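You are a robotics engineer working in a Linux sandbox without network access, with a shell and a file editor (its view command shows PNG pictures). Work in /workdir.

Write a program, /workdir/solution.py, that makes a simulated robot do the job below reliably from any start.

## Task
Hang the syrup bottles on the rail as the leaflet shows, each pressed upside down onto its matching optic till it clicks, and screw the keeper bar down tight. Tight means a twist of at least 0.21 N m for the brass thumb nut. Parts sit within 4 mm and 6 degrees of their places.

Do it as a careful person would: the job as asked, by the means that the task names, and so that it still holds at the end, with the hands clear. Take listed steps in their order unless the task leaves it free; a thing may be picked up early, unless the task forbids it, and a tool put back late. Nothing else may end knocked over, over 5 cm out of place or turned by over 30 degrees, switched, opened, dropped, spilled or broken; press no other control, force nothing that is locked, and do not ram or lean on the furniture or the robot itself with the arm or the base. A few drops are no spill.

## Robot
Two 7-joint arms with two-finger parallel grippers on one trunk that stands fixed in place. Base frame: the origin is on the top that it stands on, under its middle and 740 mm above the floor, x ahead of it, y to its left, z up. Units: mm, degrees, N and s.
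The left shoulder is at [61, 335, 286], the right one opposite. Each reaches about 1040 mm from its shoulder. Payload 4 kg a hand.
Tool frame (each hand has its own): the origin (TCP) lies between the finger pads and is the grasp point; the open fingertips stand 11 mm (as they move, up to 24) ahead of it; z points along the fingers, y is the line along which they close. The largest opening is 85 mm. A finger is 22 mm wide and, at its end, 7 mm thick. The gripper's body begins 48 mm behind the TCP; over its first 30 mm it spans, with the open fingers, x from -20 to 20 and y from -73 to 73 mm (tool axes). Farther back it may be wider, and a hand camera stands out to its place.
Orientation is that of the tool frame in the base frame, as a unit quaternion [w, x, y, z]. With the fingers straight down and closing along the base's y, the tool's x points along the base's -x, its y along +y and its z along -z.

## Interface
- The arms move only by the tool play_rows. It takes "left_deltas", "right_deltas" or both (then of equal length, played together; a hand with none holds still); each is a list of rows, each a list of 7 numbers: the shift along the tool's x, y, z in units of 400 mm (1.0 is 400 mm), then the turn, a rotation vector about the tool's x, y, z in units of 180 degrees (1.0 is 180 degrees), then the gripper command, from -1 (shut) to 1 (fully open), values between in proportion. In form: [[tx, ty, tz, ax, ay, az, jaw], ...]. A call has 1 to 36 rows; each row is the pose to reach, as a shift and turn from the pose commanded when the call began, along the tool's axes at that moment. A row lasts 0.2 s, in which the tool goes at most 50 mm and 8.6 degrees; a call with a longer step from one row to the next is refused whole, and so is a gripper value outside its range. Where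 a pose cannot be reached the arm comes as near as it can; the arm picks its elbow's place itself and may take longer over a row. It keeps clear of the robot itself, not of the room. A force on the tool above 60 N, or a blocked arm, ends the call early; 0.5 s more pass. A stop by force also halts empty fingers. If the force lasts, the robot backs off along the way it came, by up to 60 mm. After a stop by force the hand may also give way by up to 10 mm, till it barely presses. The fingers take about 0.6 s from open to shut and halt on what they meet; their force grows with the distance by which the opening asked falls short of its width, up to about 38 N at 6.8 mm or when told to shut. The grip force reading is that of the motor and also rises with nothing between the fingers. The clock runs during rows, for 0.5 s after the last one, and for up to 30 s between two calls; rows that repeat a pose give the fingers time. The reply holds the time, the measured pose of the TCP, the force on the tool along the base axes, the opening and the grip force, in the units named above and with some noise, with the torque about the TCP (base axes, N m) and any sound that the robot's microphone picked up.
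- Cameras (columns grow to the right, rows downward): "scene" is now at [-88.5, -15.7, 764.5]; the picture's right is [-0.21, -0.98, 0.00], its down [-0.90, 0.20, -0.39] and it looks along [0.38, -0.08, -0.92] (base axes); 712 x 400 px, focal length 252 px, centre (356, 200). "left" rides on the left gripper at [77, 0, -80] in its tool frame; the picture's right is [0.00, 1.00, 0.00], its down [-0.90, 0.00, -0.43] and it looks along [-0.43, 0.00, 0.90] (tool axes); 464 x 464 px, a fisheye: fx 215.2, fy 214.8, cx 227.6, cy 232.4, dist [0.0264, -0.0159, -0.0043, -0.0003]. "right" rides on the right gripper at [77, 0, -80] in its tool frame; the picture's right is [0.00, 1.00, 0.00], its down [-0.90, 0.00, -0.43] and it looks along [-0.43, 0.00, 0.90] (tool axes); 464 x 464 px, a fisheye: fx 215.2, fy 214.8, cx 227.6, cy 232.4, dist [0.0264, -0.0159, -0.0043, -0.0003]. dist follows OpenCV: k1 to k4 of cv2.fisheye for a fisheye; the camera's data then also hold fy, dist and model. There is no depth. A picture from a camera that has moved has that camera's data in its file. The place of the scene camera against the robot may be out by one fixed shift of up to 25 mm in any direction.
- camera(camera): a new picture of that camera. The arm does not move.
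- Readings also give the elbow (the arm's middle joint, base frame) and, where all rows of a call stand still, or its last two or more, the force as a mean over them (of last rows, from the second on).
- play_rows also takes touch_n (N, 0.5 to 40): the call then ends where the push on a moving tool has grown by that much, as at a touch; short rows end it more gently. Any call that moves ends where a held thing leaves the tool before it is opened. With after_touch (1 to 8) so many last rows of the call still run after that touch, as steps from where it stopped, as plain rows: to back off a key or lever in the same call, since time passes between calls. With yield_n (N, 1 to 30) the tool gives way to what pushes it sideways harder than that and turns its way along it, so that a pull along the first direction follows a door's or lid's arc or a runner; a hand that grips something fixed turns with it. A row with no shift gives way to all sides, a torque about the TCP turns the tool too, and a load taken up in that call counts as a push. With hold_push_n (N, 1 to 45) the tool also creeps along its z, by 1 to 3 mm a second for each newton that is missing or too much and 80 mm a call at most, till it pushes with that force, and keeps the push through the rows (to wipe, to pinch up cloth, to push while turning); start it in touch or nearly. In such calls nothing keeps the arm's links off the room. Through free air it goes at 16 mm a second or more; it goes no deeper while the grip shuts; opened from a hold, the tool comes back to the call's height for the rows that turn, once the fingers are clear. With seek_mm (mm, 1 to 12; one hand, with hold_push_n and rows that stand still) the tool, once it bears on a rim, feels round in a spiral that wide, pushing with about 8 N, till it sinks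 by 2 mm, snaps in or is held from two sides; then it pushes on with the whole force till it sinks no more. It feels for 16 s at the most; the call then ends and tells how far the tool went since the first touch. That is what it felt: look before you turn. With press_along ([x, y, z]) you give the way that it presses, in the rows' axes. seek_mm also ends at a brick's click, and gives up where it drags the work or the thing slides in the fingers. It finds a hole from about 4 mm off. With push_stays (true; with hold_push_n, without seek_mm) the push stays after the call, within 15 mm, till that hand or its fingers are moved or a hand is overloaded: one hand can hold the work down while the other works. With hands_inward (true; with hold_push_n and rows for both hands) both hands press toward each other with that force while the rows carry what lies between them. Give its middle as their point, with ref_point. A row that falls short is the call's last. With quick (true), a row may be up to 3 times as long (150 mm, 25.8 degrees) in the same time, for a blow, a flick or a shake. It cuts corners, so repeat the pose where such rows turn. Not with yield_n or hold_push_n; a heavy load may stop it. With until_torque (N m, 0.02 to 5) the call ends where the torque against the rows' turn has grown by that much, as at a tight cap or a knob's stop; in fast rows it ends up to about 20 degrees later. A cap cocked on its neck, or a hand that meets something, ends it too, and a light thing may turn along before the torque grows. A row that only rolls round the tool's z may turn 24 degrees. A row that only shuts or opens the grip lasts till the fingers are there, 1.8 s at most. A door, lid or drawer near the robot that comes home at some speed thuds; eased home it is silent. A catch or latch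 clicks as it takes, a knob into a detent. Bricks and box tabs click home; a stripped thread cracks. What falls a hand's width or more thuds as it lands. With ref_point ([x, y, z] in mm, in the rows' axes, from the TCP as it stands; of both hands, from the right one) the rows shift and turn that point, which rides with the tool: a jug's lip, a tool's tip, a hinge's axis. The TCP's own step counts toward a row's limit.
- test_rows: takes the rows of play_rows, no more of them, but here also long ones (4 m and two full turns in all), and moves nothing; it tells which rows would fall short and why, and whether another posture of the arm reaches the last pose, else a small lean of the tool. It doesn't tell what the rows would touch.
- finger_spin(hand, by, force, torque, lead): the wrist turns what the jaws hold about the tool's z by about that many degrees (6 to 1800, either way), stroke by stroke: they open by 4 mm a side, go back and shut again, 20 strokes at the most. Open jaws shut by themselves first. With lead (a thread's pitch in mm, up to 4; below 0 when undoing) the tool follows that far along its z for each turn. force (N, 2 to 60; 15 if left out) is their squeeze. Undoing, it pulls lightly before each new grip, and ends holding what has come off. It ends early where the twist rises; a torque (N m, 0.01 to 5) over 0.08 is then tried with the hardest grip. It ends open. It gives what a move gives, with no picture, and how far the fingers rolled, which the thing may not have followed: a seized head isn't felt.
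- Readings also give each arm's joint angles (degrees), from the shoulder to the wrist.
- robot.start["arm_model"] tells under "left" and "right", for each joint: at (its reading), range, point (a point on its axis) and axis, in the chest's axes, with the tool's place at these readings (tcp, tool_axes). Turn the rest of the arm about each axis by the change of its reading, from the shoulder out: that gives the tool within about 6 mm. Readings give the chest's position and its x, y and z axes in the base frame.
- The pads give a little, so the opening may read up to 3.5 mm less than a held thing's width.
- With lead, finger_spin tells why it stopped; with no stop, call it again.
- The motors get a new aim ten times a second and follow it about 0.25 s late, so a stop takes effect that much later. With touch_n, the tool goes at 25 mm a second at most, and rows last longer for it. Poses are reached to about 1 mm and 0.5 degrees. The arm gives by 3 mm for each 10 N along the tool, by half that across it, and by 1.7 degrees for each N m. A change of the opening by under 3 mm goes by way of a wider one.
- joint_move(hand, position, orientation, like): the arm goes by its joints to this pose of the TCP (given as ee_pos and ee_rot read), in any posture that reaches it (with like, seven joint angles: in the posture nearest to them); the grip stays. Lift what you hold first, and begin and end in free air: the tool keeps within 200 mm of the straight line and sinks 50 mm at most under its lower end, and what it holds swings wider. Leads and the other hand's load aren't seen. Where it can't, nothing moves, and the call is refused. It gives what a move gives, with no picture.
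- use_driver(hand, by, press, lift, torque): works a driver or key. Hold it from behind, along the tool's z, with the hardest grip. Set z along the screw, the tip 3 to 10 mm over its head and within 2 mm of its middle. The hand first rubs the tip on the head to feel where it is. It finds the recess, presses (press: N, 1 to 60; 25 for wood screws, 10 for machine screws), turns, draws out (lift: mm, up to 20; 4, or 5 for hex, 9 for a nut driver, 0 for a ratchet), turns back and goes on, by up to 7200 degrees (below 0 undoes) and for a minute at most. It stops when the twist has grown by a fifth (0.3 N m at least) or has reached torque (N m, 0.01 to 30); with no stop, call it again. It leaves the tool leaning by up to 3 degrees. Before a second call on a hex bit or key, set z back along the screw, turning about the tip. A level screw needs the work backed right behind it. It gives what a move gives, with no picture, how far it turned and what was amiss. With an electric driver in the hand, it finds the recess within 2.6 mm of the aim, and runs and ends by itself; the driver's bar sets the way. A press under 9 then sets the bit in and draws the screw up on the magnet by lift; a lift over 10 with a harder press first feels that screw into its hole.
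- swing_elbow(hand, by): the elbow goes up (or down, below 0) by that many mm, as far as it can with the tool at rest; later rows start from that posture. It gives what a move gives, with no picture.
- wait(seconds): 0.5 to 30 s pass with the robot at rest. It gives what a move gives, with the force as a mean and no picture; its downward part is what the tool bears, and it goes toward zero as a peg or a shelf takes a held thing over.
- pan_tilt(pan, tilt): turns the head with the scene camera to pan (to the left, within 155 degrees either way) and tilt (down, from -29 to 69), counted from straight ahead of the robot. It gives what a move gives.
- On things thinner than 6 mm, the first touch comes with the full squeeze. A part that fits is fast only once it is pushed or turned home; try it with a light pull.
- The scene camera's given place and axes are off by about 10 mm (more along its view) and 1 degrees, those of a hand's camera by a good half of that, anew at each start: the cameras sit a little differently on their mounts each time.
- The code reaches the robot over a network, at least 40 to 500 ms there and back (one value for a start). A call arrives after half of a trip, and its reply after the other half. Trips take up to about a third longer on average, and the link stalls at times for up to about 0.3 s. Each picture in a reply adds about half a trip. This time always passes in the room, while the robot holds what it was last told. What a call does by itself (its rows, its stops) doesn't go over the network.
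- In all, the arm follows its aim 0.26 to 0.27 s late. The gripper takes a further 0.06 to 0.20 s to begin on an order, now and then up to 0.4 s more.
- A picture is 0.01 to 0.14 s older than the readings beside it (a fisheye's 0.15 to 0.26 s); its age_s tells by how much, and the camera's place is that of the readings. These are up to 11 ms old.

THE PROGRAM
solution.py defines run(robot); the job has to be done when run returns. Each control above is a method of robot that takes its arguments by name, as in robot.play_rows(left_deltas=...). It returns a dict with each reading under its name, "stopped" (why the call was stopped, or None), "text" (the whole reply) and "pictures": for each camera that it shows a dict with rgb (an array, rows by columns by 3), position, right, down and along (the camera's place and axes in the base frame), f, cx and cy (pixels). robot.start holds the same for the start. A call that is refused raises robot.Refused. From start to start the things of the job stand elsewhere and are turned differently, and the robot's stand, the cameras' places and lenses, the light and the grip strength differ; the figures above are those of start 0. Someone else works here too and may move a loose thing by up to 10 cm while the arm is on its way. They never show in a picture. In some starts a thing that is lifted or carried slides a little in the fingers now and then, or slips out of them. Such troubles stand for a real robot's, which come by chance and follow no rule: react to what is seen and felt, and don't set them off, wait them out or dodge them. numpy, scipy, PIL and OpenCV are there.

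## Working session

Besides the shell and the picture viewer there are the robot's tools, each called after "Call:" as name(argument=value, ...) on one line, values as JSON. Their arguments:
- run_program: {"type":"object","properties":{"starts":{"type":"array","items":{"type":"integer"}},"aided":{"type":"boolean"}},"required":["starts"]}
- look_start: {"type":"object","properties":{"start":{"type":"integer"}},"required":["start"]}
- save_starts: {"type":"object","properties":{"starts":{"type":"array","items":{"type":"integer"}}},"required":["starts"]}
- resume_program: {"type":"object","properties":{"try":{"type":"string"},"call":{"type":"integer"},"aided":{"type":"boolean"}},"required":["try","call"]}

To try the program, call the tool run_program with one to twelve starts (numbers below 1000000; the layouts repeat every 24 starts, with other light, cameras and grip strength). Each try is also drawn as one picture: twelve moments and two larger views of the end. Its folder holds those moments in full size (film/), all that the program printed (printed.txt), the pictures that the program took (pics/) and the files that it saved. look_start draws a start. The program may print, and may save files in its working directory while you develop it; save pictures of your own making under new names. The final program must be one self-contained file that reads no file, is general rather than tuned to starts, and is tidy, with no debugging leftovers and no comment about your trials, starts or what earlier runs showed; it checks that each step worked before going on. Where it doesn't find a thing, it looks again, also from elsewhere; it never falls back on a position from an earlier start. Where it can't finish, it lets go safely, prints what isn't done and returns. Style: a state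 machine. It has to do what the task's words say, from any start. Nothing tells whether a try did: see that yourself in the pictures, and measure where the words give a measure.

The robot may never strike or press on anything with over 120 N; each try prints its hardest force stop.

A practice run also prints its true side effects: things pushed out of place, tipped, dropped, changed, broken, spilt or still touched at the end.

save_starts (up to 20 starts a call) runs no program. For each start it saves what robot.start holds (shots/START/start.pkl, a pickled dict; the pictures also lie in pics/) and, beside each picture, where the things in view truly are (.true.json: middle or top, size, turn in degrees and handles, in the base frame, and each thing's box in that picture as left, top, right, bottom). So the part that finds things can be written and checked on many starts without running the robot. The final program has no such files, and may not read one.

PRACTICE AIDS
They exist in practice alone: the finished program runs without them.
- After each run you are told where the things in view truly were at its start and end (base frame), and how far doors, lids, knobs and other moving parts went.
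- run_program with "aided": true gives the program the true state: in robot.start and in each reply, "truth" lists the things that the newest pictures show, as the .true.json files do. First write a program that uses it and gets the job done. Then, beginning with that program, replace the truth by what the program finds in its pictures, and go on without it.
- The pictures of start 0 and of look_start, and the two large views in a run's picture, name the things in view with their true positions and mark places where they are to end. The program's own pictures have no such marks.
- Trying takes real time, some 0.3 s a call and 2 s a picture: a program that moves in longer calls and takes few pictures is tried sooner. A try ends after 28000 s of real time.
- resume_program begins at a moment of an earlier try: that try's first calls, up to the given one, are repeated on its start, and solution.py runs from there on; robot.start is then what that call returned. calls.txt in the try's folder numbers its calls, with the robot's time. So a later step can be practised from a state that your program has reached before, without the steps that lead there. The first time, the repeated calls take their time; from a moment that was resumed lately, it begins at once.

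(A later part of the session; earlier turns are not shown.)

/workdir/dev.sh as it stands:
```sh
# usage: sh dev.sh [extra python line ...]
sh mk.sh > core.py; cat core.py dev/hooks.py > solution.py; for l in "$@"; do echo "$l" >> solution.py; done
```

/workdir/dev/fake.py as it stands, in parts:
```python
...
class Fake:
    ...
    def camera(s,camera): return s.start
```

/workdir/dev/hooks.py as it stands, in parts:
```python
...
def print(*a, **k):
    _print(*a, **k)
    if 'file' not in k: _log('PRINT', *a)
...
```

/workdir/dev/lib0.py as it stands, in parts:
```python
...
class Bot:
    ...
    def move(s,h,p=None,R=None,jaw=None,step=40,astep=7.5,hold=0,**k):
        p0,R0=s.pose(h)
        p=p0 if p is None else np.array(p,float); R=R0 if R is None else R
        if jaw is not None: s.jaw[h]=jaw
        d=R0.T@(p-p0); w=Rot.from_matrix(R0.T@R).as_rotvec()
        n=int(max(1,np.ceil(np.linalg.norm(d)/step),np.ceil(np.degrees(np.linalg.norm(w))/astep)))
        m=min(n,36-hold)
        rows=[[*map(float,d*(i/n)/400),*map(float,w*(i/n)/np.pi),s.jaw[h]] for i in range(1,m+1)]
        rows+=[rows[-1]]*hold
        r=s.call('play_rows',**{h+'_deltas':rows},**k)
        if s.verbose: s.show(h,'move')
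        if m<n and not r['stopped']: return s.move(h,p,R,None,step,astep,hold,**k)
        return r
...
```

View /workdir/runs/024_start84/film.png

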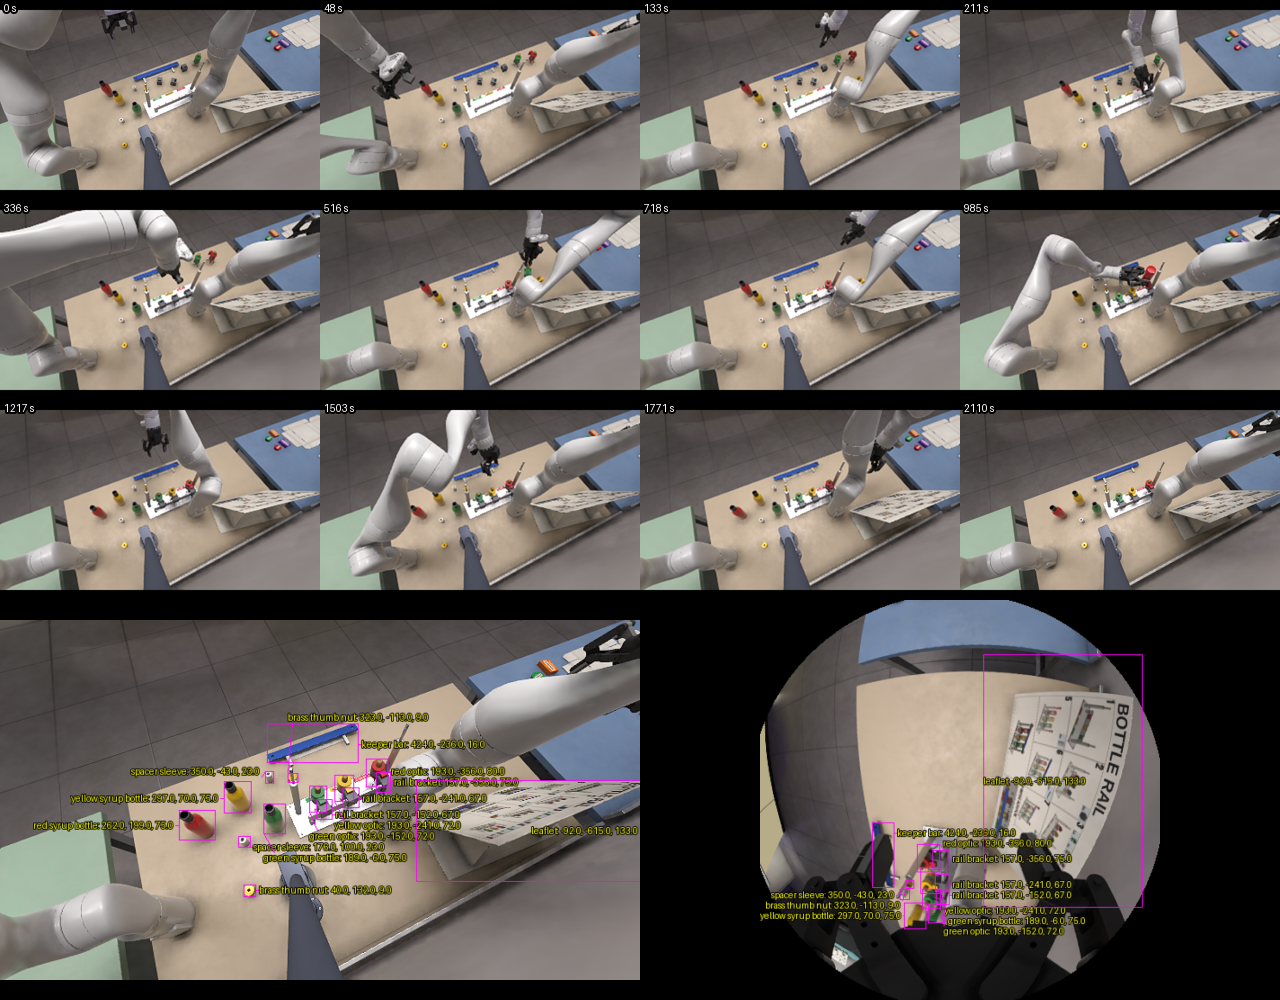

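```bash
cd /workdir && cat lg; grep -n -A14 "^insert #445\|^align #44" runs/024_start84/log.txt | cut -c1-600 | head -40; echo; for r in runs/024_*; do echo $r; awk '/^approach/{b=($0~/bottle/)} b' $r/log.txt | grep -E "sight|proud|hold_push|touch_n': 4" | cut -c1-170 | sed 's/play_rows//' ; done | head -150
```

```text
#!/bin/sh
# lg RUN FROM TO [width] : the log between two call numbers
python3 - "$@" <<'P'
import sys,re,glob
run=glob.glob('runs/'+sys.argv[1])[0]; a,b=int(sys.argv[2]),int(sys.argv[3]); w=int(sys.argv[4]) if len(sys.argv)>4 else 170; n=0; last=None
for l in open(run+'/log.txt'):
    m=re.search(r'#(\d+)',l); n=int(m[1]) if m else n
    if not a<=n<=b or re.match(r'(release|grasp|inspect|align|insert|reach|settle|choose|set_down|press|recover|search) |   #\d+ play_rows .{1,3}touch_n.: 10.*None |   (follow_held|home_in)',l): continue
    l=re.sub(r' +',' ',l.rstrip()).replace('[ ','[').replace(' ]',']').replace('play_rows ','').replace('| None |','').replace('stopped in row ','').replace('; the commanded pose is now the measured one','').replace('it sank and bears again, or is held from two sides','SANK').replace('hold_push_n','push').replace("'",'')
    l=re.sub(r' cpu=\d+ wall=\S+','',l); l=re.sub(r'the \w+ tool went since the first touch:','went',l); l=re.sub(r'\(\w+ hand\)','',l)
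    if l!=last: print(l[:w])
    last=l
P
431:align #442 t=963 cpu=201 wall=14:22
432-   #444 pic left
433-   follow_held red bottle 0.59 change [ 0.2  0.  -0.3  0.   0.2  0. ]
434-   sight: move [ -0.8   0.6 -46. ] seat off [-0.3  0.5 -0.2] in hand [-0.6  0.  -0.3  0.   0.2  0. ] home [ 207.8 -325.8  182.7]
435-   #445 play_rows {'touch_n': 10} pos [ 210.4 -325.5  214.1] F [-0.7 -0.1 -3.2] w 49.5 | None | 
436:insert #445 t=966 cpu=201 wall=14:27
437-   #447 pic left
438-   follow_held red bottle 0.60 change [ 0.1  0.  -0.3  0.  -0.   0. ]
439-   sight: move [ -2.8  -0.4 -30.9] seat off [ 0.  -0.1  0.1] in hand [-0.5  0.  -0.6  0.   0.2  0. ] home [ 207.9 -326.2  183.1]
440-   #448 play_rows {'touch_n': 10} pos [ 209.2 -325.7  212.9] F [1.6 0.7 0.4] w 49.5 | None | 
441-   #449 play_rows {'touch_n': 10} pos [ 209.5 -327.   212.1] F [1.7 2.  3.4] w 49.5 | None | 
442-   #450 play_rows {'touch_n': 10} pos [ 210.1 -326.4  211.4] F [2.6 1.3 6.6] w 49.5 | None | 
443-   #451 play_rows {'touch_n': 10} pos [ 210.  -326.   210.5] F [ 4.2  1.1 11.6] w 49.5 | None | 
444-   #452 play_rows {'touch_n': 10} pos [ 209.6 -326.2  210. ] F [ 3.7  0.9 14.5] w 49.5 | None | 
445-   #453 play_rows {'touch_n': 10} pos [ 208.5 -325.5  209.6] F [ 4.5  1.6 16. ] w 49.5 | None | 
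446-   #454 play_rows {'touch_n': 10} pos [ 207.6 -326.6  208.8] F [ 1.2  1.1 17.7] w 49.5 | None | 
447-   home_in 7 [-1.6 -0.4  1.2] [-0. -0. -0.]
448-   #455 play_rows {'touch_n': 4} pos [ 206.6 -326.7  206.1] F [-0.8  0.9  0.5] w 49.0 | stopped in row 4 (left hand): TOUCH | 
449-   #456 play_rows {'hold_push_n': 15, 'seek_mm': 4} pos [ 207.1 -323.5  180.3] F [-1.1  1.4  1.7] w 49.0 | stopped in row 10 (left hand): it sank and bears again, or is held from two sides; the commanded pose is now the measured one | the left tool went since the first touch: [-0.6, 2.3, -25.2]
450-   proud -2.8 off [-0.8  2.7] tool [ 2.5 -2.3 -2. ]

runs/024_start78
   sight: move [ -1.4  -1.5 -46.5] seat off [-0.  -0.9  0.2] in hand [-1.6  0.  -0.8  0.  -0.5  0. ] home [ 207.1 -327.9  181.9]
   sight: move [ -0.5   0.6 -31.1] seat off [1.3 1.  0.5] in hand [-1.5  0.  -1.   0.  -0.4  0. ] home [ 208.2 -326.3  182.7]
   #348  {'touch_n': 4} pos [ 209.4 -326.4  183.2] F [-0.5  0.  -1.3] w 49.0 | stopped in row 11 (left hand): TOUCH | 
   #349  {'hold_push_n': 15} pos [ 210.3 -326.4  180.7] F [ 1.5  2.8 11.9] w 49.0 | None | heard: snap
   proud -1.9 off [ 2.1 -0.1] tool [ 1.7  1.5 -1.9]
   sight: move [ -0.8  -0.  -44. ] seat off [-0.1 -0.2  0.1] in hand [ 1.1  0.  -0.4  0.  -0.   0. ] home [ 207.7 -238.6  184.3]
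   sight: move [  0.7   1.4 -30.6] seat off [2.  1.4 0.4] in hand [ 1.1  0.  -0.5  0.   0.   0. ] home [ 209.4 -237.1  185. ]
   #409  {'touch_n': 4} pos [ 208.8 -237.3  185. ] F [ 0.8 -1.2 -3.6] w 49.8 | stopped in row 11 (left hand): TOUCH | heard: snap
   #410  {'hold_push_n': 15} pos [ 210.  -237.4  183.8] F [ 3.5  1.6 12.2] w 49.8 | None | 
   proud -1.2 off [ 0.6 -0.3] tool [ 1.1  0.7 -0.5]
   sight: move [ -1.   -0.1 -44. ] seat off [ 0.7 -0.2  0.3] in hand [ 1.1  0.  -1.1  0.   0.4  0. ] home [ 208.2 -151.7  184.6]
   sight: move [ -1.8  -0.3 -31.8] seat off [ 0.6 -0.3  0.3] in hand [ 1.3  0.  -1.4  0.   0.5  0. ] home [ 207.9 -152.   184.9]
   #476  {'touch_n': 4} pos [ 209.7 -152.4  185.5] F [ 1.9  1.3 -4.3] w 49.8 | stopped in row 10 (left hand): TOUCH | heard: snap
   #477  {'hold_push_n': 15} pos [ 210.2 -152.7  184.2] F [ 5.   2.8 11.7] w 49.8 | None | 
   proud -0.6 off [ 2.3 -0.7] tool [ 0.5  1.5 -2. ]
runs/024_start79
   sight: move [ -0.3  -0.1 -45.8] seat off [0.9 0.9 0.4] in hand [-1.2  0.  -0.3  0.   0.   0. ] home [ 208.7 -325.9  182.4]
   sight: move [ -1.5  -0.4 -32. ] seat off [ 0.9  0.8 -0. ] in hand [-1.1  0.  -0.6  0.   0.1  0. ] home [ 208.5 -326.3  182.1]
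   #370  {'touch_n': 4} pos [ 208.7 -326.5  183.3] F [0.4 0.6 0.1] w 49.4 | stopped in row 11 (left hand): TOUCH | 
   #371  {'hold_push_n': 15} pos [ 209.9 -326.4  181.6] F [ 4.2  3.1 13.3] w 49.4 | None | heard: snap
   proud -0.5 off [ 1.4 -0.1] tool [ 0.3  1.  -1. ]
   sight: move [ -0.3  -1.3 -45.7] seat off [1.2 0.1 0.4] in hand [-0.8 -0.  -1.  -0.   0.3 -0. ] home [ 208.5 -239.   182.7]
   sight: move [ -1.9  -0.2 -31.1] seat off [0.8 0.1 0.1] in hand [-0.7 -0.  -1.3 -0.   0.4 -0. ] home [ 208.1 -239.4  182.9]
   #437  {'touch_n': 4} pos [ 208.1 -239.8  184.2] F [ 1.6  0.2 -0.7] w 49.8 | stopped in row 11 (left hand): TOUCH | 
   #438  {'hold_push_n': 15} pos [ 209.4 -239.5  182.1] F [ 4.9  3.2 11.4] w 49.8 | None | heard: snap
   proud -0.7 off [ 1.3 -0.1] tool [ 0.6  0.9 -1. ]
   sight: move [  1.8   0.  -44. ] seat off [0.3 0.5 0.3] in hand [ 1.4 -0.   0.9  0.   0.4 -0. ] home [ 210.2 -150.7  184.9]
   sight: move [ -2.5  -0.6 -31.5] seat off [1.1 0.5 0.1] in hand [ 1.4 -0.   0.3  0.   0.6 -0. ] home [ 210.2 -150.6  184.8]
   #503  {'touch_n': 4} pos [ 210.1 -151.3  186.9] F [ 2.4 -0.1 -1.6] w 49.5 | stopped in row 10 (left hand): TOUCH | 
   #504  {'hold_push_n': 15} pos [ 211.2 -151.2  184.3] F [ 5.9  2.  11.7] w 49.5 | None | heard: snap
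   proud -0.4 off [ 1.  -0.6] tool [ 0.4  1.  -0.8]
runs/024_start80
   sight: move [  0.3  -0.4 -45.1] seat off [ 0.6 -0.   0.3] in hand [-0.6  0.  -0.3  0.   0.3  0. ] home [ 209.  -326.8  183. ]
   sight: move [ -1.5   0.1 -32.1] seat off [0.6 0.1 0.3] in hand [-0.6  0.  -0.6  0.   0.4  0. ] home [ 209.1 -326.9  183.1]
   #460  {'touch_n': 4} pos [ 208.9 -326.4  183.9] F [-0.4  0.1 -0.5] w 48.6 | stopped in row 11 (left hand): TOUCH | 
   #461  {'hold_push_n': 15} pos [ 209.8 -326.5  181.7] F [ 1.8  3.  12.4] w 48.6 | None | heard: snap
   proud -1.4 off [0.7 0.4] tool [ 1.2  0.2 -1.1]
   sight: move [  0.2   1.  -45.5] seat off [0.8 1.9 0.5] in hand [-0.8  0.  -0.6  0.   0.   0. ] home [ 209.  -237.2  183.2]
   sight: move [ -2.   -0.2 -31.8] seat off [0.8 1.7 0.3] in hand [-0.7  0.  -0.7  0.   0.   0. ] home [ 208.9 -237.4  182.7]
   #525  {'touch_n': 4} pos [ 209.5 -237.   183.9] F [0.  0.7 0. ] w 49.8 | stopped in row 11 (left hand): TOUCH | 
   #526  {'hold_push_n': 15} pos [ 209.7 -236.7  181.9] F [ 3.1  0.9 12.7] w 49.8 | None | heard: snap
   proud -0.8 off [0.8 0.7] tool [ 0.6 -0.  -1.2]
   sight: move [ -0.1  -1.1 -44.8] seat off [ 0.3 -0.7  0.5] in hand [-0.3  0.  -0.5 -0.   0.2  0. ] home [ 209.2 -152.1  183.6]
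   sight: move [ -2.5  -0.3 -32. ] seat off [ 0.5 -0.5  0.2] in hand [-0.2  0.  -1.1  0.   0.3  0. ] home [ 208.9 -152.   183.6]
   #592  {'touch_n': 4} pos [ 209.  -152.2  183.9] F [-1.1  0.  -3.6] w 49.3 | stopped in row 11 (left hand): TOUCH | heard: snap
   #593  {'hold_push_n': 15} pos [ 210.5 -151.8  182.6] F [ 2.1  1.7 11.8] w 49.3 | None | 
   proud -0.9 off [1.6 0.2] tool [ 0.8  0.4 -1.6]
runs/024_start82
   sight: move [  0.1  -0.5 -43.7] seat off [ 0.2 -0.6  0.5] in hand [1.2 0.  0.1 0.  0.5 0. ] home [ 208.4 -326.1  184.7]
   sight: move [ -1.6   0.7 -32. ] seat off [ 0.4 -0.   0.3] in hand [ 1.1  0.  -0.2  0.   0.6  0. ] home [ 208.6 -326.1  184.4]
   #313  {'touch_n': 4} pos [ 210.  -326.2  185.9] F [ 1.   0.1 -2.1] w 49.5 | stopped in row 11 (left hand): TOUCH | 
   #314  {'hold_push_n': 15} pos [ 210.9 -326.6  183.4] F [ 3.3  2.8 11.3] w 49.5 | None | heard: snap
   proud -0.9 off [ 2.3 -0.5] tool [ 0.7  1.9 -1.6]
   sight: move [ -0.5  -0.2 -44.2] seat off [-0.5 -0.3  0.3] in hand [ 1.1  0.   0.1 -0.   0.2  0. ] home [ 208.  -238.1  184.1]
   sight: move [ -0.    1.6 -31.3] seat off [1.5 1.3 0.5] in hand [ 1.2  0.  -0.1 -0.   0.4  0. ] home [ 209.5 -236.1  184.6]
   #378  {'touch_n': 4} pos [ 209.6 -235.5  184.7] F [ 0.4 -0.3 -3.6] w 49.3 | stopped in row 11 (left hand): TOUCH | heard: snap
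   #379  {'hold_push_n': 15} pos [ 210.7 -235.9  183.5] F [ 4.2  0.7 13.6] w 49.3 | None | 
   proud -1.0 off [1.2 0.2] tool [ 0.8  0.7 -1.3]
   sight: move [ -0.5  -0.7 -44.3] seat off [ 0.3 -0.2  0.6] in hand [ 0.2  0.  -0.4 -0.   0.4  0. ] home [ 208.6 -150.9  183.9]
   sight: move [ -0.7  -0.  -32.1] seat off [1.4 0.1 0.4] in hand [ 0.4  0.  -0.7 -0.   0.4  0. ] home [ 209.2 -150.8  183.9]
   #448  {'touch_n': 4} pos [ 209.9 -150.8  184.5] F [ 0.2 -0.4 -2.1] w 49.8 | stopped in row 11 (left hand): TOUCH | heard: snap
   #449  {'hold_push_n': 15} pos [ 210.4 -150.8  183.6] F [ 4.4  1.6 12.3] w 49.8 | None | 
   proud -0.2 off [1.2 0. ] tool [ 0.2  0.4 -1.1]
runs/024_start83
   sight: move [ -0.5  -0.7 -46.1] seat off [-0.3 -0.8  0.1] in hand [-1.2  0.   0.1  0.  -0.1  0. ] home [ 208.8 -326.1  182.2]
   sight: move [ -1.9  -1.  -31.7] seat off [-0.5 -0.7  0.2] in hand [-1.2  0.  -0.3  0.  -0.2  0. ] home [ 208.4 -326.5  182.2]
   #317  {'touch_n': 4} pos [ 208.7 -326.4  183.3] F [-0.1  0.4 -0.8] w 49.8 | stopped in row 11 (left hand): TOUCH | 
   #318  {'hold_push_n': 15} pos [ 209.3 -326.8  181.3] F [ 1.9  3.8 11.6] w 49.8 | None | heard: snap
   proud -0.8 off [ 0.9 -0.3] tool [ 0.8  0.9 -0.5]
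   sight: move [ -0.4   0.  -42.9] seat off [-0.   0.8  0. ] in hand [ 1.9  0.  -1.1  0.  -0.1  0. ] home [ 209.1 -237.7  185.5]
   sight: move [ -1.4   0.3 -31.6] seat off [0.3 0.8 0.5] in hand [ 2.   0.  -1.3  0.  -0.3  0. ] home [ 209.4 -237.7  185.9]
   #380  {'touch_n': 4} pos [ 208.9 -237.8  186. ] F [-1.7  0.4 -3.2] w 49.2 | stopped in row 11 (left hand): TOUCH | heard: snap
   #381  {'hold_push_n': 15} pos [ 210.3 -238.1  184.7] F [ 0.9  2.1 12.7] w 49.2 | None | 
   proud -1.1 off [ 0.9 -0.4] tool [ 1.1  1.  -0.6]
   sight: move [ -0.5  -0.7 -43.2] seat off [ 0.   0.2 -0.1] in hand [ 1.5  0.  -1.   0.   0.   0. ] home [ 209.3 -151.   185.1]
   sight: move [ -1.9  -0.3 -31.9] seat off [ 0.4  0.3 -0.1] in hand [ 1.5  0.  -1.1  0.   0.1  0. ] home [ 209.5 -150.9  185.5]
   #448  {'touch_n': 4} pos [ 209.2 -150.9  185.3] F [-1.8  0.  -3.2] w 49.8 | stopped in row 11 (left hand): TOUCH | heard: snap
   #449  {'hold_push_n': 15} pos [ 210.4 -151.2  184.2] F [ 0.3  1.6 11.8] w 49.8 | None | 
   proud -1.3 off [ 0.9 -0.3] tool [ 1.3  0.7 -0.9]
runs/024_start84
   sight: move [ -0.8   0.6 -46. ] seat off [-0.3  0.5 -0.2] in hand [-0.6  0.  -0.3  0.   0.2  0. ] home [ 207.8 -325.8  182.7]
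   sight: move [ -2.8  -0.4 -30.9] seat off [ 0.  -0.1  0.1] in hand [-0.5  0.  -0.6  0.   0.2  0. ] home [ 207.9 -326.2  183.1]
   #455  {'touch_n': 4} pos [ 206.6 -326.7  206.1] F [-0.8  0.9  0.5] w 49.0 | stopped in row 4 (left hand): TOUCH | 
   #456  {'hold_push_n': 15, 'seek_mm': 4} pos [ 207.1 -323.5  180.3] F [-1.1  1.4  1.7] w 49.0 | stopped in row 10 (left hand): it sank and bears again, or is h
   proud -2.8 off [-0.8  2.7] tool [ 2.5 -2.3 -2. ]
   #457  {'hold_push_n': 15} pos [ 207.8 -323.8  177.6] F [-0.2  5.  12. ] w 49.0 | None | 
   proud -5.5 off [-0.1  2.4] tool [ 5.1 -1.5 -2.7]
   #458  {'hold_push_n': 35} pos [ 208.6 -325.3  136. ] F [ 5.8  4.7 28.2] w 49.0 | None | 
   proud -47.0 off [0.7 0.9] tool [46.1  1.8 -9.5]
runs/024_start85
   sight: move [  0.5   0.4 -44. ] seat off [0.3 1.5 0.2] in hand [ 0.6  0.  -0.6  0.   0.   0. ] home [ 208.7 -324.6  184. ]
   sight: move [ -2.3  -0.4 -32.6] seat off [0.2 1.5 0.1] in hand [ 0.7  0.  -0.9  0.   0.1  0. ] home [ 208.3 -325.1  184. ]
   #364  {'touch_n': 4} pos [ 208.3 -325.4  185.6] F [ 0.3  1.1 -1.6] w 49.6 | stopped in row 11 (left hand): TOUCH | 
   #365  {'hold_push_n': 15} pos [ 209.4 -325.3  183.4] F [ 3.9  3.2 12.2] w 49.6 | None | heard: snap
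   proud -0.5 off [ 1.1 -0.2] tool [ 0.4  1.  -0.6]
   sight: move [ -0.1   0.1 -44.7] seat off [0.6 0.3 0.4] in hand [ 0.1  0.  -0.4  0.   0.1  0. ] home [ 209.1 -238.1  183.7]
   sight: move [ -2.5  -0.5 -31.3] seat off [1.  0.5 0.4] in hand [ 0.2  0.  -0.6  0.   0.1  0. ] home [ 209.3 -238.1  184. ]
   #437  {'touch_n': 4} pos [ 209.  -238.8  183.8] F [-0.9  0.5 -2.7] w 49.1 | stopped in row 11 (left hand): TOUCH | heard: snap
   #438  {'hold_push_n': 15} pos [ 210.3 -238.9  182.6] F [ 1.6  2.9 12.5] w 49.1 | None | 
   proud -1.4 off [ 1.  -0.8] tool [ 1.3  1.3 -0.5]
   sight: move [ -0.6  -0.7 -44.6] seat off [ 0.1 -0.7  0. ] in hand [ 0.   0.  -0.4  0.   0.2  0. ] home [ 209.3 -151.7  183.8]
   sight: move [ -2.   -0.3 -32.4] seat off [ 0.3 -0.4  0.1] in hand [ 0.1  0.  -0.9  0.   0.2  0. ] home [ 208.9 -151.7  183.6]
   #505  {'touch_n': 4} pos [ 209.3 -150.7  185.2] F [ 2.2 -0.6 -0.3] w 49.8 | stopped in row 10 (left hand): TOUCH | 
   #506  {'hold_push_n': 15} pos [ 210.4 -151.3  183. ] F [ 4.8  1.3 12.1] w 49.8 | None | heard: snap
   proud -0.6 off [1.5 0.4] tool [ 0.5  0.2 -1.6]
runs/024_start86
   sight: move [  0.9   1.2 -45.2] seat off [0.8 1.1 0.3] in hand [ 0.  -0.   0.4  0.   0.5  0. ] home [ 210.  -326.1  183.2]
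   sight: move [ -1.2   0.1 -30.6] seat off [1.1 1.5 0.5] in hand [ 0.2 -0.  -0.1 -0.   0.7 -0. ] home [ 210.2 -325.9  183.8]
   #336  {'touch_n': 4} pos [ 211.3 -326.5  184.3] F [0.7 0.1 0.4] w 49.1 | stopped in row 12 (left hand): TOUCH | 
   #337  {'hold_push_n': 15} pos [ 211.8 -326.3  182.3] F [ 2.1  1.7 10.5] w 49.1 | None | heard: snap
   proud -1.4 off [ 1.6 -0.4] tool [ 1.2  1.2 -1.5]
   sight: move [ -0.1   1.1 -44.2] seat off [0.2 0.9 0.3] in hand [ 0.6  0.  -0.2  0.   0.1  0. ] home [ 209.2 -237.7  184.1]
   sight: move [ -1.4   0.4 -31. ] seat off [0.9 1.4 0.5] in hand [ 0.7  0.  -0.5  0.   0.1  0. ] home [ 209.2 -237.7  184.2]
   #408  {'touch_n': 4} pos [ 209.3 -238.4  184.5] F [-1.4 -0.6 -1.9] w 49.7 | stopped in row 11 (left hand): TOUCH | heard: snap
   #409  {'hold_push_n': 15} pos [ 210.2 -238.   183.6] F [ 2.9  2.1 11.9] w 49.7 | None | 
   proud -0.6 off [ 1.  -0.3] tool [ 0.5  0.9 -0.6]
   sight: move [ -0.   -1.1 -45.1] seat off [ 0.9 -0.4  0.2] in hand [-0.1 -0.  -0.4 -0.  -0.2 -0. ] home [ 209.6 -152.2  183.4]
   sight: move [ -0.8   1.  -31.2] seat off [1.8 0.  0.6] in hand [-0.  -0.  -0.7 -0.  -0.  -0. ] home [ 210.5 -151.7  184.1]
   #479  {'touch_n': 4} pos [ 210.9 -151.9  184.6] F [ 1.2  0.2 -0.4] w 49.5 | stopped in row 11 (left hand): TOUCH | 
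   #480  {'hold_push_n': 15} pos [ 211.8 -151.7  182.4] F [ 4.4  2.6 12.6] w 49.5 | None | heard: snap
   proud -1.7 off [1.3 0. ] tool [ 1.6  0.5 -1.4]
```

```bash
cd /workdir && cat res.sh; sed -n 436,462p runs/024_start84/calls.txt | cut -c1-200; cat > solution.py <<'EOF'
import pickle
def run(robot):
    r = robot.camera(camera="left")
    print({k: v for k, v in r.items() if k.startswith("left_")})
    for t in r["truth"]:
        if "red" in t["name"] or "bracket" in t["name"]: print(t)
    r = robot.camera(camera="scene")
EOF
```

```text
# usage: sh res.sh RUN CALL [lines]
r=$1; n=$2; shift; shift
sh dev.sh "$@"; python -c "print('run = resume(%r, $n)' % open('runs/$r/state_$n.pkl','rb').read())" >> solution.py
436 944.9 s play_rows
437 950.2 s joint_move
438 952.6 s joint_move
439 954.9 s joint_move
440 957.8 s joint_move
441 960.0 s joint_move
442 962.6 s joint_move
443 963.8 s wait
444 964.0 s camera
445 966.0 s play_rows
446 967.2 s wait
447 967.5 s camera
448 969.3 s play_rows
449 970.5 s play_rows
450 971.7 s play_rows
451 972.9 s play_rows
452 974.1 s play_rows
453 975.3 s play_rows
454 976.5 s play_rows
455 978.1 s play_rows
456 982.0 s play_rows
457 984.8 s play_rows
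458 987.5 s play_rows
459 992.1 s play_rows
460 993.3 s wait
461 993.5 s camera
462 996.2 s wait
```

Call:
resume_program(try="024_start84", call=446, aided=true)

```text
start 84: the program ran to its end; ended at 950 s after 2 calls; force stops 0; side effects: hang bottle red is still touched; picture: runs/025_start84/film.png
truly, at the start (base frame, mm): rail bracket middle [363.0, -426.0, 21.0], turned -90.0 degrees; red optic middle [354.0, -646.0, 52.0], turned -89.0 degrees; rail bracket middle [335.0, -218.0, 21.0], turned -121.0 degrees; yellow optic middle [161.0, -559.0, 52.0], turned 167.0 degrees; rail bracket middle [290.0, -303.0, 21.0], turned -39.0 degrees; green optic middle [376.0, -536.0, 52.0], turned -136.0 degrees; spacer sleeve middle [350.0, -43.0, 23.0], turned 138.0 degrees; spacer sleeve middle [176.0, 100.0, 23.0], turned 125.0 degrees; keeper bar middle [424.0, -236.0, 16.0], turned 90.0 degrees; red syrup bottle middle [390.0, 118.0, 75.0], turned -90.0 degrees; yellow syrup bottle middle [297.0, 70.0, 75.0], turned -74.0 degrees; green syrup bottle middle [189.0, -6.0, 75.0], turned -96.0 degrees; brass thumb nut middle [323.0, -113.0, 9.0], turned -38.0 degrees; brass thumb nut middle [40.0, 132.0, 9.0], turned 173.0 degrees
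truly, at the end (base frame, mm): rail bracket middle [159.0, -342.0, 91.0], turned 104.0 degrees; red optic middle [194.0, -335.0, 89.0], turned 109.0 degrees; rail bracket middle [157.0, -152.0, 67.0], turned 90.0 degrees; yellow optic middle [206.0, -240.0, 60.0], turned 52.0 degrees; rail bracket middle [157.0, -240.0, 67.0], turned 90.0 degrees; green optic middle [376.0, -501.0, 22.0], turned 96.0 degrees; spacer sleeve middle [350.0, -43.0, 23.0], turned 138.0 degrees; spacer sleeve middle [176.0, 100.0, 23.0], turned 125.0 degrees; keeper bar middle [424.0, -236.0, 16.0], turned 90.0 degrees; red syrup bottle middle [207.0, -330.0, 207.0], turned 89.0 degrees; yellow syrup bottle middle [297.0, 70.0, 75.0], turned -74.0 degrees; green syrup bottle middle [189.0, -6.0, 75.0], turned -96.0 degrees; brass thumb nut middle [323.0, -113.0, 9.0], turned -38.0 degrees; brass thumb nut middle [40.0, 132.0, 9.0], turned 173.0 degrees; leaflet middle [-76.0, -628.0, 133.0], turned 79.0 degrees
{}
{'name': 'rail bracket', 'centre': [159.0, -342.0, 91.0], 'size': [34.0, 37.0, 42.0], 'yaw': 104.0, 'tilt': 69, 'foot_top_z': [66.0, 116.0]}
{'name': 'red optic', 'centre': [194.0, -335.0, 89.0], 'size': [45.0, 61.0, 103.0], 'yaw': 109.0, 'tilt': 69, 'foot_top_z': [46.0, 132.0]}
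{'name': 'rail bracket', 'centre': [157.0, -152.0, 67.0], 'size': [34.0, 37.0, 42.0], 'yaw': 90.0, 'tilt': 1, 'foot_top_z': [46.0, 88.0]}
{'name': 'rail bracket', 'centre': [157.0, -240.0, 67.0], 'size': [34.0, 37.0, 42.0], 'yaw': 90.0, 'tilt': 0, 'foot_top_z': [46.0, 88.0]}
{'name': 'red syrup bottle', 'centre': [207.0, -330.0, 207.0], 'size': [50.0, 50.0, 150.0], 'yaw': 89.0, 'tilt': 3, 'foot_top_z': [131.0, 284.0]}
```

```bash
cd /workdir && cat > solution.py <<'EOF'
def run(robot):
    print({k: v for k, v in robot.start.items() if k.startswith("right_")})
    r = robot.camera(camera="right")
    for t in r["truth"]:
        if "optic" in t["name"] or "bracket" in t["name"]: print(t)
EOF
sed -n 195,210p runs/024_start84/calls.txt; ./lg 024_start80 150 420 200 | grep -v "sight\|label"
```

```text
195 425.7 s play_rows
196 427.3 s play_rows
197 428.4 s play_rows
198 432.7 s joint_move
199 436.1 s joint_move
200 439.7 s joint_move
201 440.9 s wait
202 441.2 s camera
203 444.4 s wait
204 444.6 s camera
205 450.8 s joint_move
206 452.1 s wait
207 452.3 s camera
208 454.4 s wait
209 454.6 s camera
210 460.4 s joint_move
 #152 pic right
 #154 {touch_n: 3} pos [336.3 -279.9 40.7] F [-0.9 0.6 0.4] w 33.9 | 11 : TOUCH |
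 #158 pic right
 follow_part bracket 0.84 change [0.5 0.1 0. 0. 0. 0.7]
approach #158 t=383 bracket left left bracket z [0. -0. -10.]
 #166 pic left
 follow_part bracket 0.78 change [0.2 0.3 0. 0. 0. -0.7]
 #168 {touch_n: 5} pos [320.8 -277.8 39.8] F [-0.4 -0.3 0.7] w 54.5 
carry #170 t=413
 #174 pic left
 #177 pic left
 #185 {touch_n: 4} pos [157. -150.8 91.1] F [0.1 1.2 -0.1] w 36.9 | 13 : TOUCH |
 #186 {push: 15} pos [157.1 -150.6 86.] F [-0.8 7. 14.7] w 36.9 
 proud -0.5 off [-1.1 0.4] tool [-0.4 1.1 0.5]
 #190 pic left
 seated 0.86
approach #190 t=446 red optic right red optic z [-5. -0. -8.7]
 #201 pic right
 follow_part red optic 0.76 change [0.1 -0.1 0. 0. -0. -0.1]
 #203 {touch_n: 5} pos [422.9 -473.2 61.4] F [-0.2 -0.3 0.1] w 59.4 
carry #205 t=486
 #209 pic right
 #212 pic right
 #220 {touch_n: 4} pos [203.4 -328.7 83.4] F [0.9 -0.1 0.8] w 41.9 | 10 : TOUCH |
 #221 {push: 12} pos [202.8 -329.1 81.2] F [0.4 1.7 9.5] w 41.9 
 proud -1.4 off [-0.4 -0.6] tool [-0.3 -0.6 1.4]
 #225 pic right
 seated 0.78
approach #225 t=519 green optic right green optic z [-7.1 -0. -7.1]
 #232 pic right
 follow_part green optic 0.71 change [0.2 -0. 0. 0. -0. 0.6]
 #234 {touch_n: 5} pos [332.6 -489.7 61.1] F [0.4 0.3 0.1] w 60.0 
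carry #236 t=549
PRINT Trouble: the right hands load has shifted.
retry #237 t=553
 #239 pic right
 find_held green optic 0.36 [-26.5 0. 54.8] z [7.1 -0. -7.]
PRINT Trouble: the green optic has slid in the fingers.
retry #239 t=554
 #241 pic right
 find_held green optic 0.39 [-27.2 0. 48.3] z [8.2 0. -5.7]
carry #241 t=557
 #244 pic right
 find_held green optic 0.40 [-25.4 0. 47.8] z [8.1 0. -5.8]
 #246 {touch_n: 3} pos [323.6 -279.2 109.] F [-0.1 -0.1 0.3] w 30.0 | 2 : TOUCH |
PRINT Trouble: the green optic did not come to stand on the table.
retry #247 t=569
 #249 pic right
 find_held green optic 0.41 [-27.3 0. 49.2] z [8.2 0. -5.7]
carry #249 t=570
 #252 pic right
 find_held green optic 0.39 [-25.8 0. 48.4] z [8.2 0. -5.8]
 #254 {touch_n: 3} pos [323.2 -219.5 108.9] F [-0.3 -0.4 0.5] w 29.7 | 2 : TOUCH |
PRINT Trouble: the green optic did not come to stand on the table.
retry #255 t=581
 #257 pic right
 find_held green optic 0.40 [-26.4 0. 48.6] z [8.2 0. -5.7]
carry #257 t=583
 #260 joint_move {} pos [306.8 -353.6 120.9] F [0.7 1.1 -0.4] w 16.8 | stopped : the held thing left the tool |
PRINT Trouble: the right arm was stopped: stopped : the held thing left the tool.
retry #260 t=598
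 #262 pic right
 find_held green optic 0.41 [-24.7 0. 74.3] z [4.1 0. -9.1]
PRINT Trouble: the green optic has slid in the fingers.
retry #262 t=599
 #264 pic right
 find_held green optic 0.40 [-24.7 0. 74.3] z [4.1 0. -9.1]
carry #264 t=602
 #265 joint_move {} pos [307.5 -394.8 113.8] F [0.3 -0.1 0.6] w 0.0 | stopped : the held thing left the tool |
PRINT Trouble: the right arm was stopped: stopped : the held thing left the tool.
PRINT The green optic has left the fingers.
 #267 {touch_n: 8} pos [350.5 -396.5 156.5] F [-0.9 1.1 -0.2] w 38.5 
 #271 pic right
 find green optic 0.60 [316.3 -233.5 26.6] z [7.5 -6.6 -0.3]
 #274 pic right
 find green optic 0.62 [316.9 -233.5 26.9] z [7.4 -6.7 -0.3]
 #277 pic right
 find green optic 0.60 [315.4 -231.6 26.4] z [7.7 -6.4 -0.2]
approach #277 t=643 green optic right None z [4.1 6.6 -6.3]
 #282 pic right
 follow_part green optic 0.66 change [0.5 1.4 -0.2 -0.9 -1.6 -2.5]
 #284 {touch_n: 5} pos [351.6 -275.1 35.4] F [-0.2 -0.2 0.6] w 37.1 
carry #286 t=671
 #292 pic right
 #294 {touch_n: 3} pos [371.7 -572.6 105.6] F [0. -0.6 0.] w 17.3 | 11 : TOUCH |
 #298 pic right
 find green optic 0.62 [371.7 -557.1 51.5] z [0. 0. 10.]
 #303 pic right
 find green optic 0.68 [372.7 -556.3 51.5] z [0. 0. 10.]
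approach #303 t=713 green optic right green optic z [-4.9 0.9 -8.7]
 #307 pic right
 follow_part green optic 0.76 change [-0.1 0.6 0. 0. 0. -7.9]
 #309 {touch_n: 5} pos [381. -561.1 62.6] F [-1.1 0.4 -0.3] w 59.0 
carry #311 t=738
 #317 pic right
 #320 pic right
 #327 {touch_n: 4} pos [202.4 -153.1 84.] F [0. -0.7 -0.7] w 41.3 | 10 : TOUCH |
 #328 {push: 12} pos [202.4 -153.2 81.7] F [2.6 0.5 10.7] w 41.3 
 proud -1.9 off [0.7 0.1] tool [1.6 -0.2 1.3]
 #332 pic right
 seated 0.67
approach #332 t=773 yellow optic right None z [2.9 4.1 -8.7]
 #337 pic right
 follow_part yellow optic 0.81 change [-0.7 0.2 0. -0. 0. 0.3]
 #339 {touch_n: 5} pos [214. -566.3 60.5] F [0.2 -0.1 -0.4] w 59.8 
carry #341 t=796
 #342 joint_move {} pos [200.1 -540.6 105.8] F [-0.3 0.3 0.9] w 0.1 | stopped : the held thing left the tool |
PRINT Trouble: the right arm was stopped: stopped : the held thing left the tool.
PRINT The yellow optic has left the fingers.
 #344 {touch_n: 8} pos [186.8 -567.4 159.2] F [0.1 0.3 0.2] w 59.8 
 #348 pic right
 find yellow optic 0.81 [219.8 -580.8 51.5] z [0. 0. 10.]
 #351 pic right
 find yellow optic 0.82 [220.5 -580.1 51.5] z [0. 0. 10.]
approach #351 t=817 yellow optic right None z [2.9 4.1 -8.7]
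 #356 pic right
 follow_part yellow optic 0.69 change [-0.1 -0.3 0. 0. 0. 0.2]
 #358 {touch_n: 5} pos [222.7 -574. 62.2] F [0.3 -0.7 0.2] w 60.1 
carry #360 t=848
 #363 pic right
 #365 {touch_n: 3} pos [217.9 -541.4 62.8] F [-0.4 0.2 0.7] w 41.9 | 11 : TOUCH |
 #369 pic right
 follow_part yellow optic 0.68 change [0.6 -0.2 0. 0. 0. -0.5]
approach #369 t=862 yellow optic right yellow optic z [-7.1 -0. -7.1]
 #377 pic right
 follow_part yellow optic 0.76 change [-0.4 0.2 0. 0. 0. 0.2]
 #379 {touch_n: 5} pos [222.8 -537. 61.4] F [0.8 -0.3 0.5] w 60.2 
carry #381 t=896
 #385 pic right
 #388 pic right
 #395 {touch_n: 4} pos [204.9 -240.3 83.3] F [0.3 0.4 0.4] w 42.1 | 10 : TOUCH |
 #396 {push: 12} pos [204.4 -239.9 81.7] F [1. -1. 9.4] w 42.1 
 proud -0.2 off [-0.5 0.7] tool [0.2 0.7 0.5]
 #400 pic right
 seated 0.79
approach #400 t=929 red bottle right None z [0. 0. -10.]
 #406 pic right
 follow_part red bottle 0.60 change [-0.3 -0.5 -0. 0. 0. 0.]
 #408 {touch_n: 5} pos [261.6 178.7 149.4] F [0.3 -0.1 -0.7] w 48.7 
carry #410 t=956
 #413 pic right
 #415 {touch_n: 3} pos [179.9 140.2 149.6] F [-0.2 -0.3 -2.5] w 26.8 | 11 : TOUCH |
 #419 pic right
 follow_part red bottle 0.59 change [-3.4 -0.2 0. 0. 0. 0.]
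 find red bottle 0.56 [178.7 137.8 76.] z [0. 0. 10.]
```

Call:
resume_program(try="024_start84", call=200, aided=true)

```text
start 84: the program ran to its end; ended at 431 s after 1 calls; force stops 0; side effects: hang optic green is still touched; picture: runs/026_start84/film.png
truly, at the start (base frame, mm): rail bracket middle [363.0, -426.0, 21.0], turned -90.0 degrees; red optic middle [354.0, -646.0, 52.0], turned -89.0 degrees; rail bracket middle [335.0, -218.0, 21.0], turned -121.0 degrees; yellow optic middle [161.0, -559.0, 52.0], turned 167.0 degrees; rail bracket middle [290.0, -303.0, 21.0], turned -39.0 degrees; green optic middle [376.0, -536.0, 52.0], turned -136.0 degrees; spacer sleeve middle [350.0, -43.0, 23.0], turned 138.0 degrees; spacer sleeve middle [176.0, 100.0, 23.0], turned 125.0 degrees; keeper bar middle [424.0, -236.0, 16.0], turned 90.0 degrees; red syrup bottle middle [390.0, 118.0, 75.0], turned -90.0 degrees; yellow syrup bottle middle [297.0, 70.0, 75.0], turned -74.0 degrees; green syrup bottle middle [189.0, -6.0, 75.0], turned -96.0 degrees; brass thumb nut middle [323.0, -113.0, 9.0], turned -38.0 degrees; brass thumb nut middle [40.0, 132.0, 9.0], turned 173.0 degrees
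truly, at the end (base frame, mm): rail bracket middle [157.0, -327.0, 67.0], turned 90.0 degrees; red optic middle [193.0, -327.0, 72.0], turned 90.0 degrees; rail bracket middle [157.0, -152.0, 67.0], turned 90.0 degrees; yellow optic middle [161.0, -559.0, 52.0], turned 167.0 degrees; rail bracket middle [157.0, -241.0, 67.0], turned 90.0 degrees; green optic middle [237.0, -223.0, 60.0], turned 35.0 degrees; spacer sleeve middle [350.0, -43.0, 23.0], turned 138.0 degrees; spacer sleeve middle [176.0, 100.0, 23.0], turned 125.0 degrees; keeper bar middle [424.0, -236.0, 16.0], turned 90.0 degrees; red syrup bottle middle [390.0, 118.0, 75.0], turned -90.0 degrees; yellow syrup bottle middle [297.0, 70.0, 75.0], turned -74.0 degrees; green syrup bottle middle [189.0, -6.0, 75.0], turned -96.0 degrees; brass thumb nut middle [323.0, -113.0, 9.0], turned -38.0 degrees; brass thumb nut middle [40.0, 132.0, 9.0], turned 173.0 degrees
{'right_ee_pos': [244.3, -229.3, 104.4], 'right_ee_rot': [-0.068, 0.539, 0.838, -0.053], 'right_ft_force': [8.1, -2.5, 15.1], 'right_wrist_torque': [-0.04, -0.34, 0.06], 'right_gripper_width': 35.9, 'right_finger_force': 21.8, 'right_joint angles': [-27.4, 37.6, -72.7, 135.4, 40.7, 48.9, 38.8], 'right_elbow': [280.8, -456.4, 620.8]}
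{'name': 'rail bracket', 'centre': [157.0, -327.0, 67.0], 'size': [34.0, 37.0, 42.0], 'yaw': 90.0, 'tilt': 1, 'foot_top_z': [46.0, 88.0]}
{'name': 'red optic', 'centre': [193.0, -327.0, 72.0], 'size': [45.0, 61.0, 103.0], 'yaw': 90.0, 'tilt': 3, 'foot_top_z': [19.0, 125.0]}
{'name': 'rail bracket', 'centre': [157.0, -152.0, 67.0], 'size': [34.0, 37.0, 42.0], 'yaw': 90.0, 'tilt': 1, 'foot_top_z': [46.0, 88.0]}
{'name': 'yellow optic', 'centre': [161.0, -559.0, 52.0], 'size': [45.0, 61.0, 103.0], 'yaw': 167.0, 'tilt': 0, 'foot_top_z': [0.0, 103.0]}
{'name': 'rail bracket', 'centre': [157.0, -241.0, 67.0], 'size': [34.0, 37.0, 42.0], 'yaw': 90.0, 'tilt': 1, 'foot_top_z': [46.0, 88.0]}
{'name': 'green optic', 'centre': [237.0, -223.0, 60.0], 'size': [45.0, 61.0, 103.0], 'yaw': 35.0, 'tilt': 17, 'foot_top_z': [0.0, 120.0]}
```

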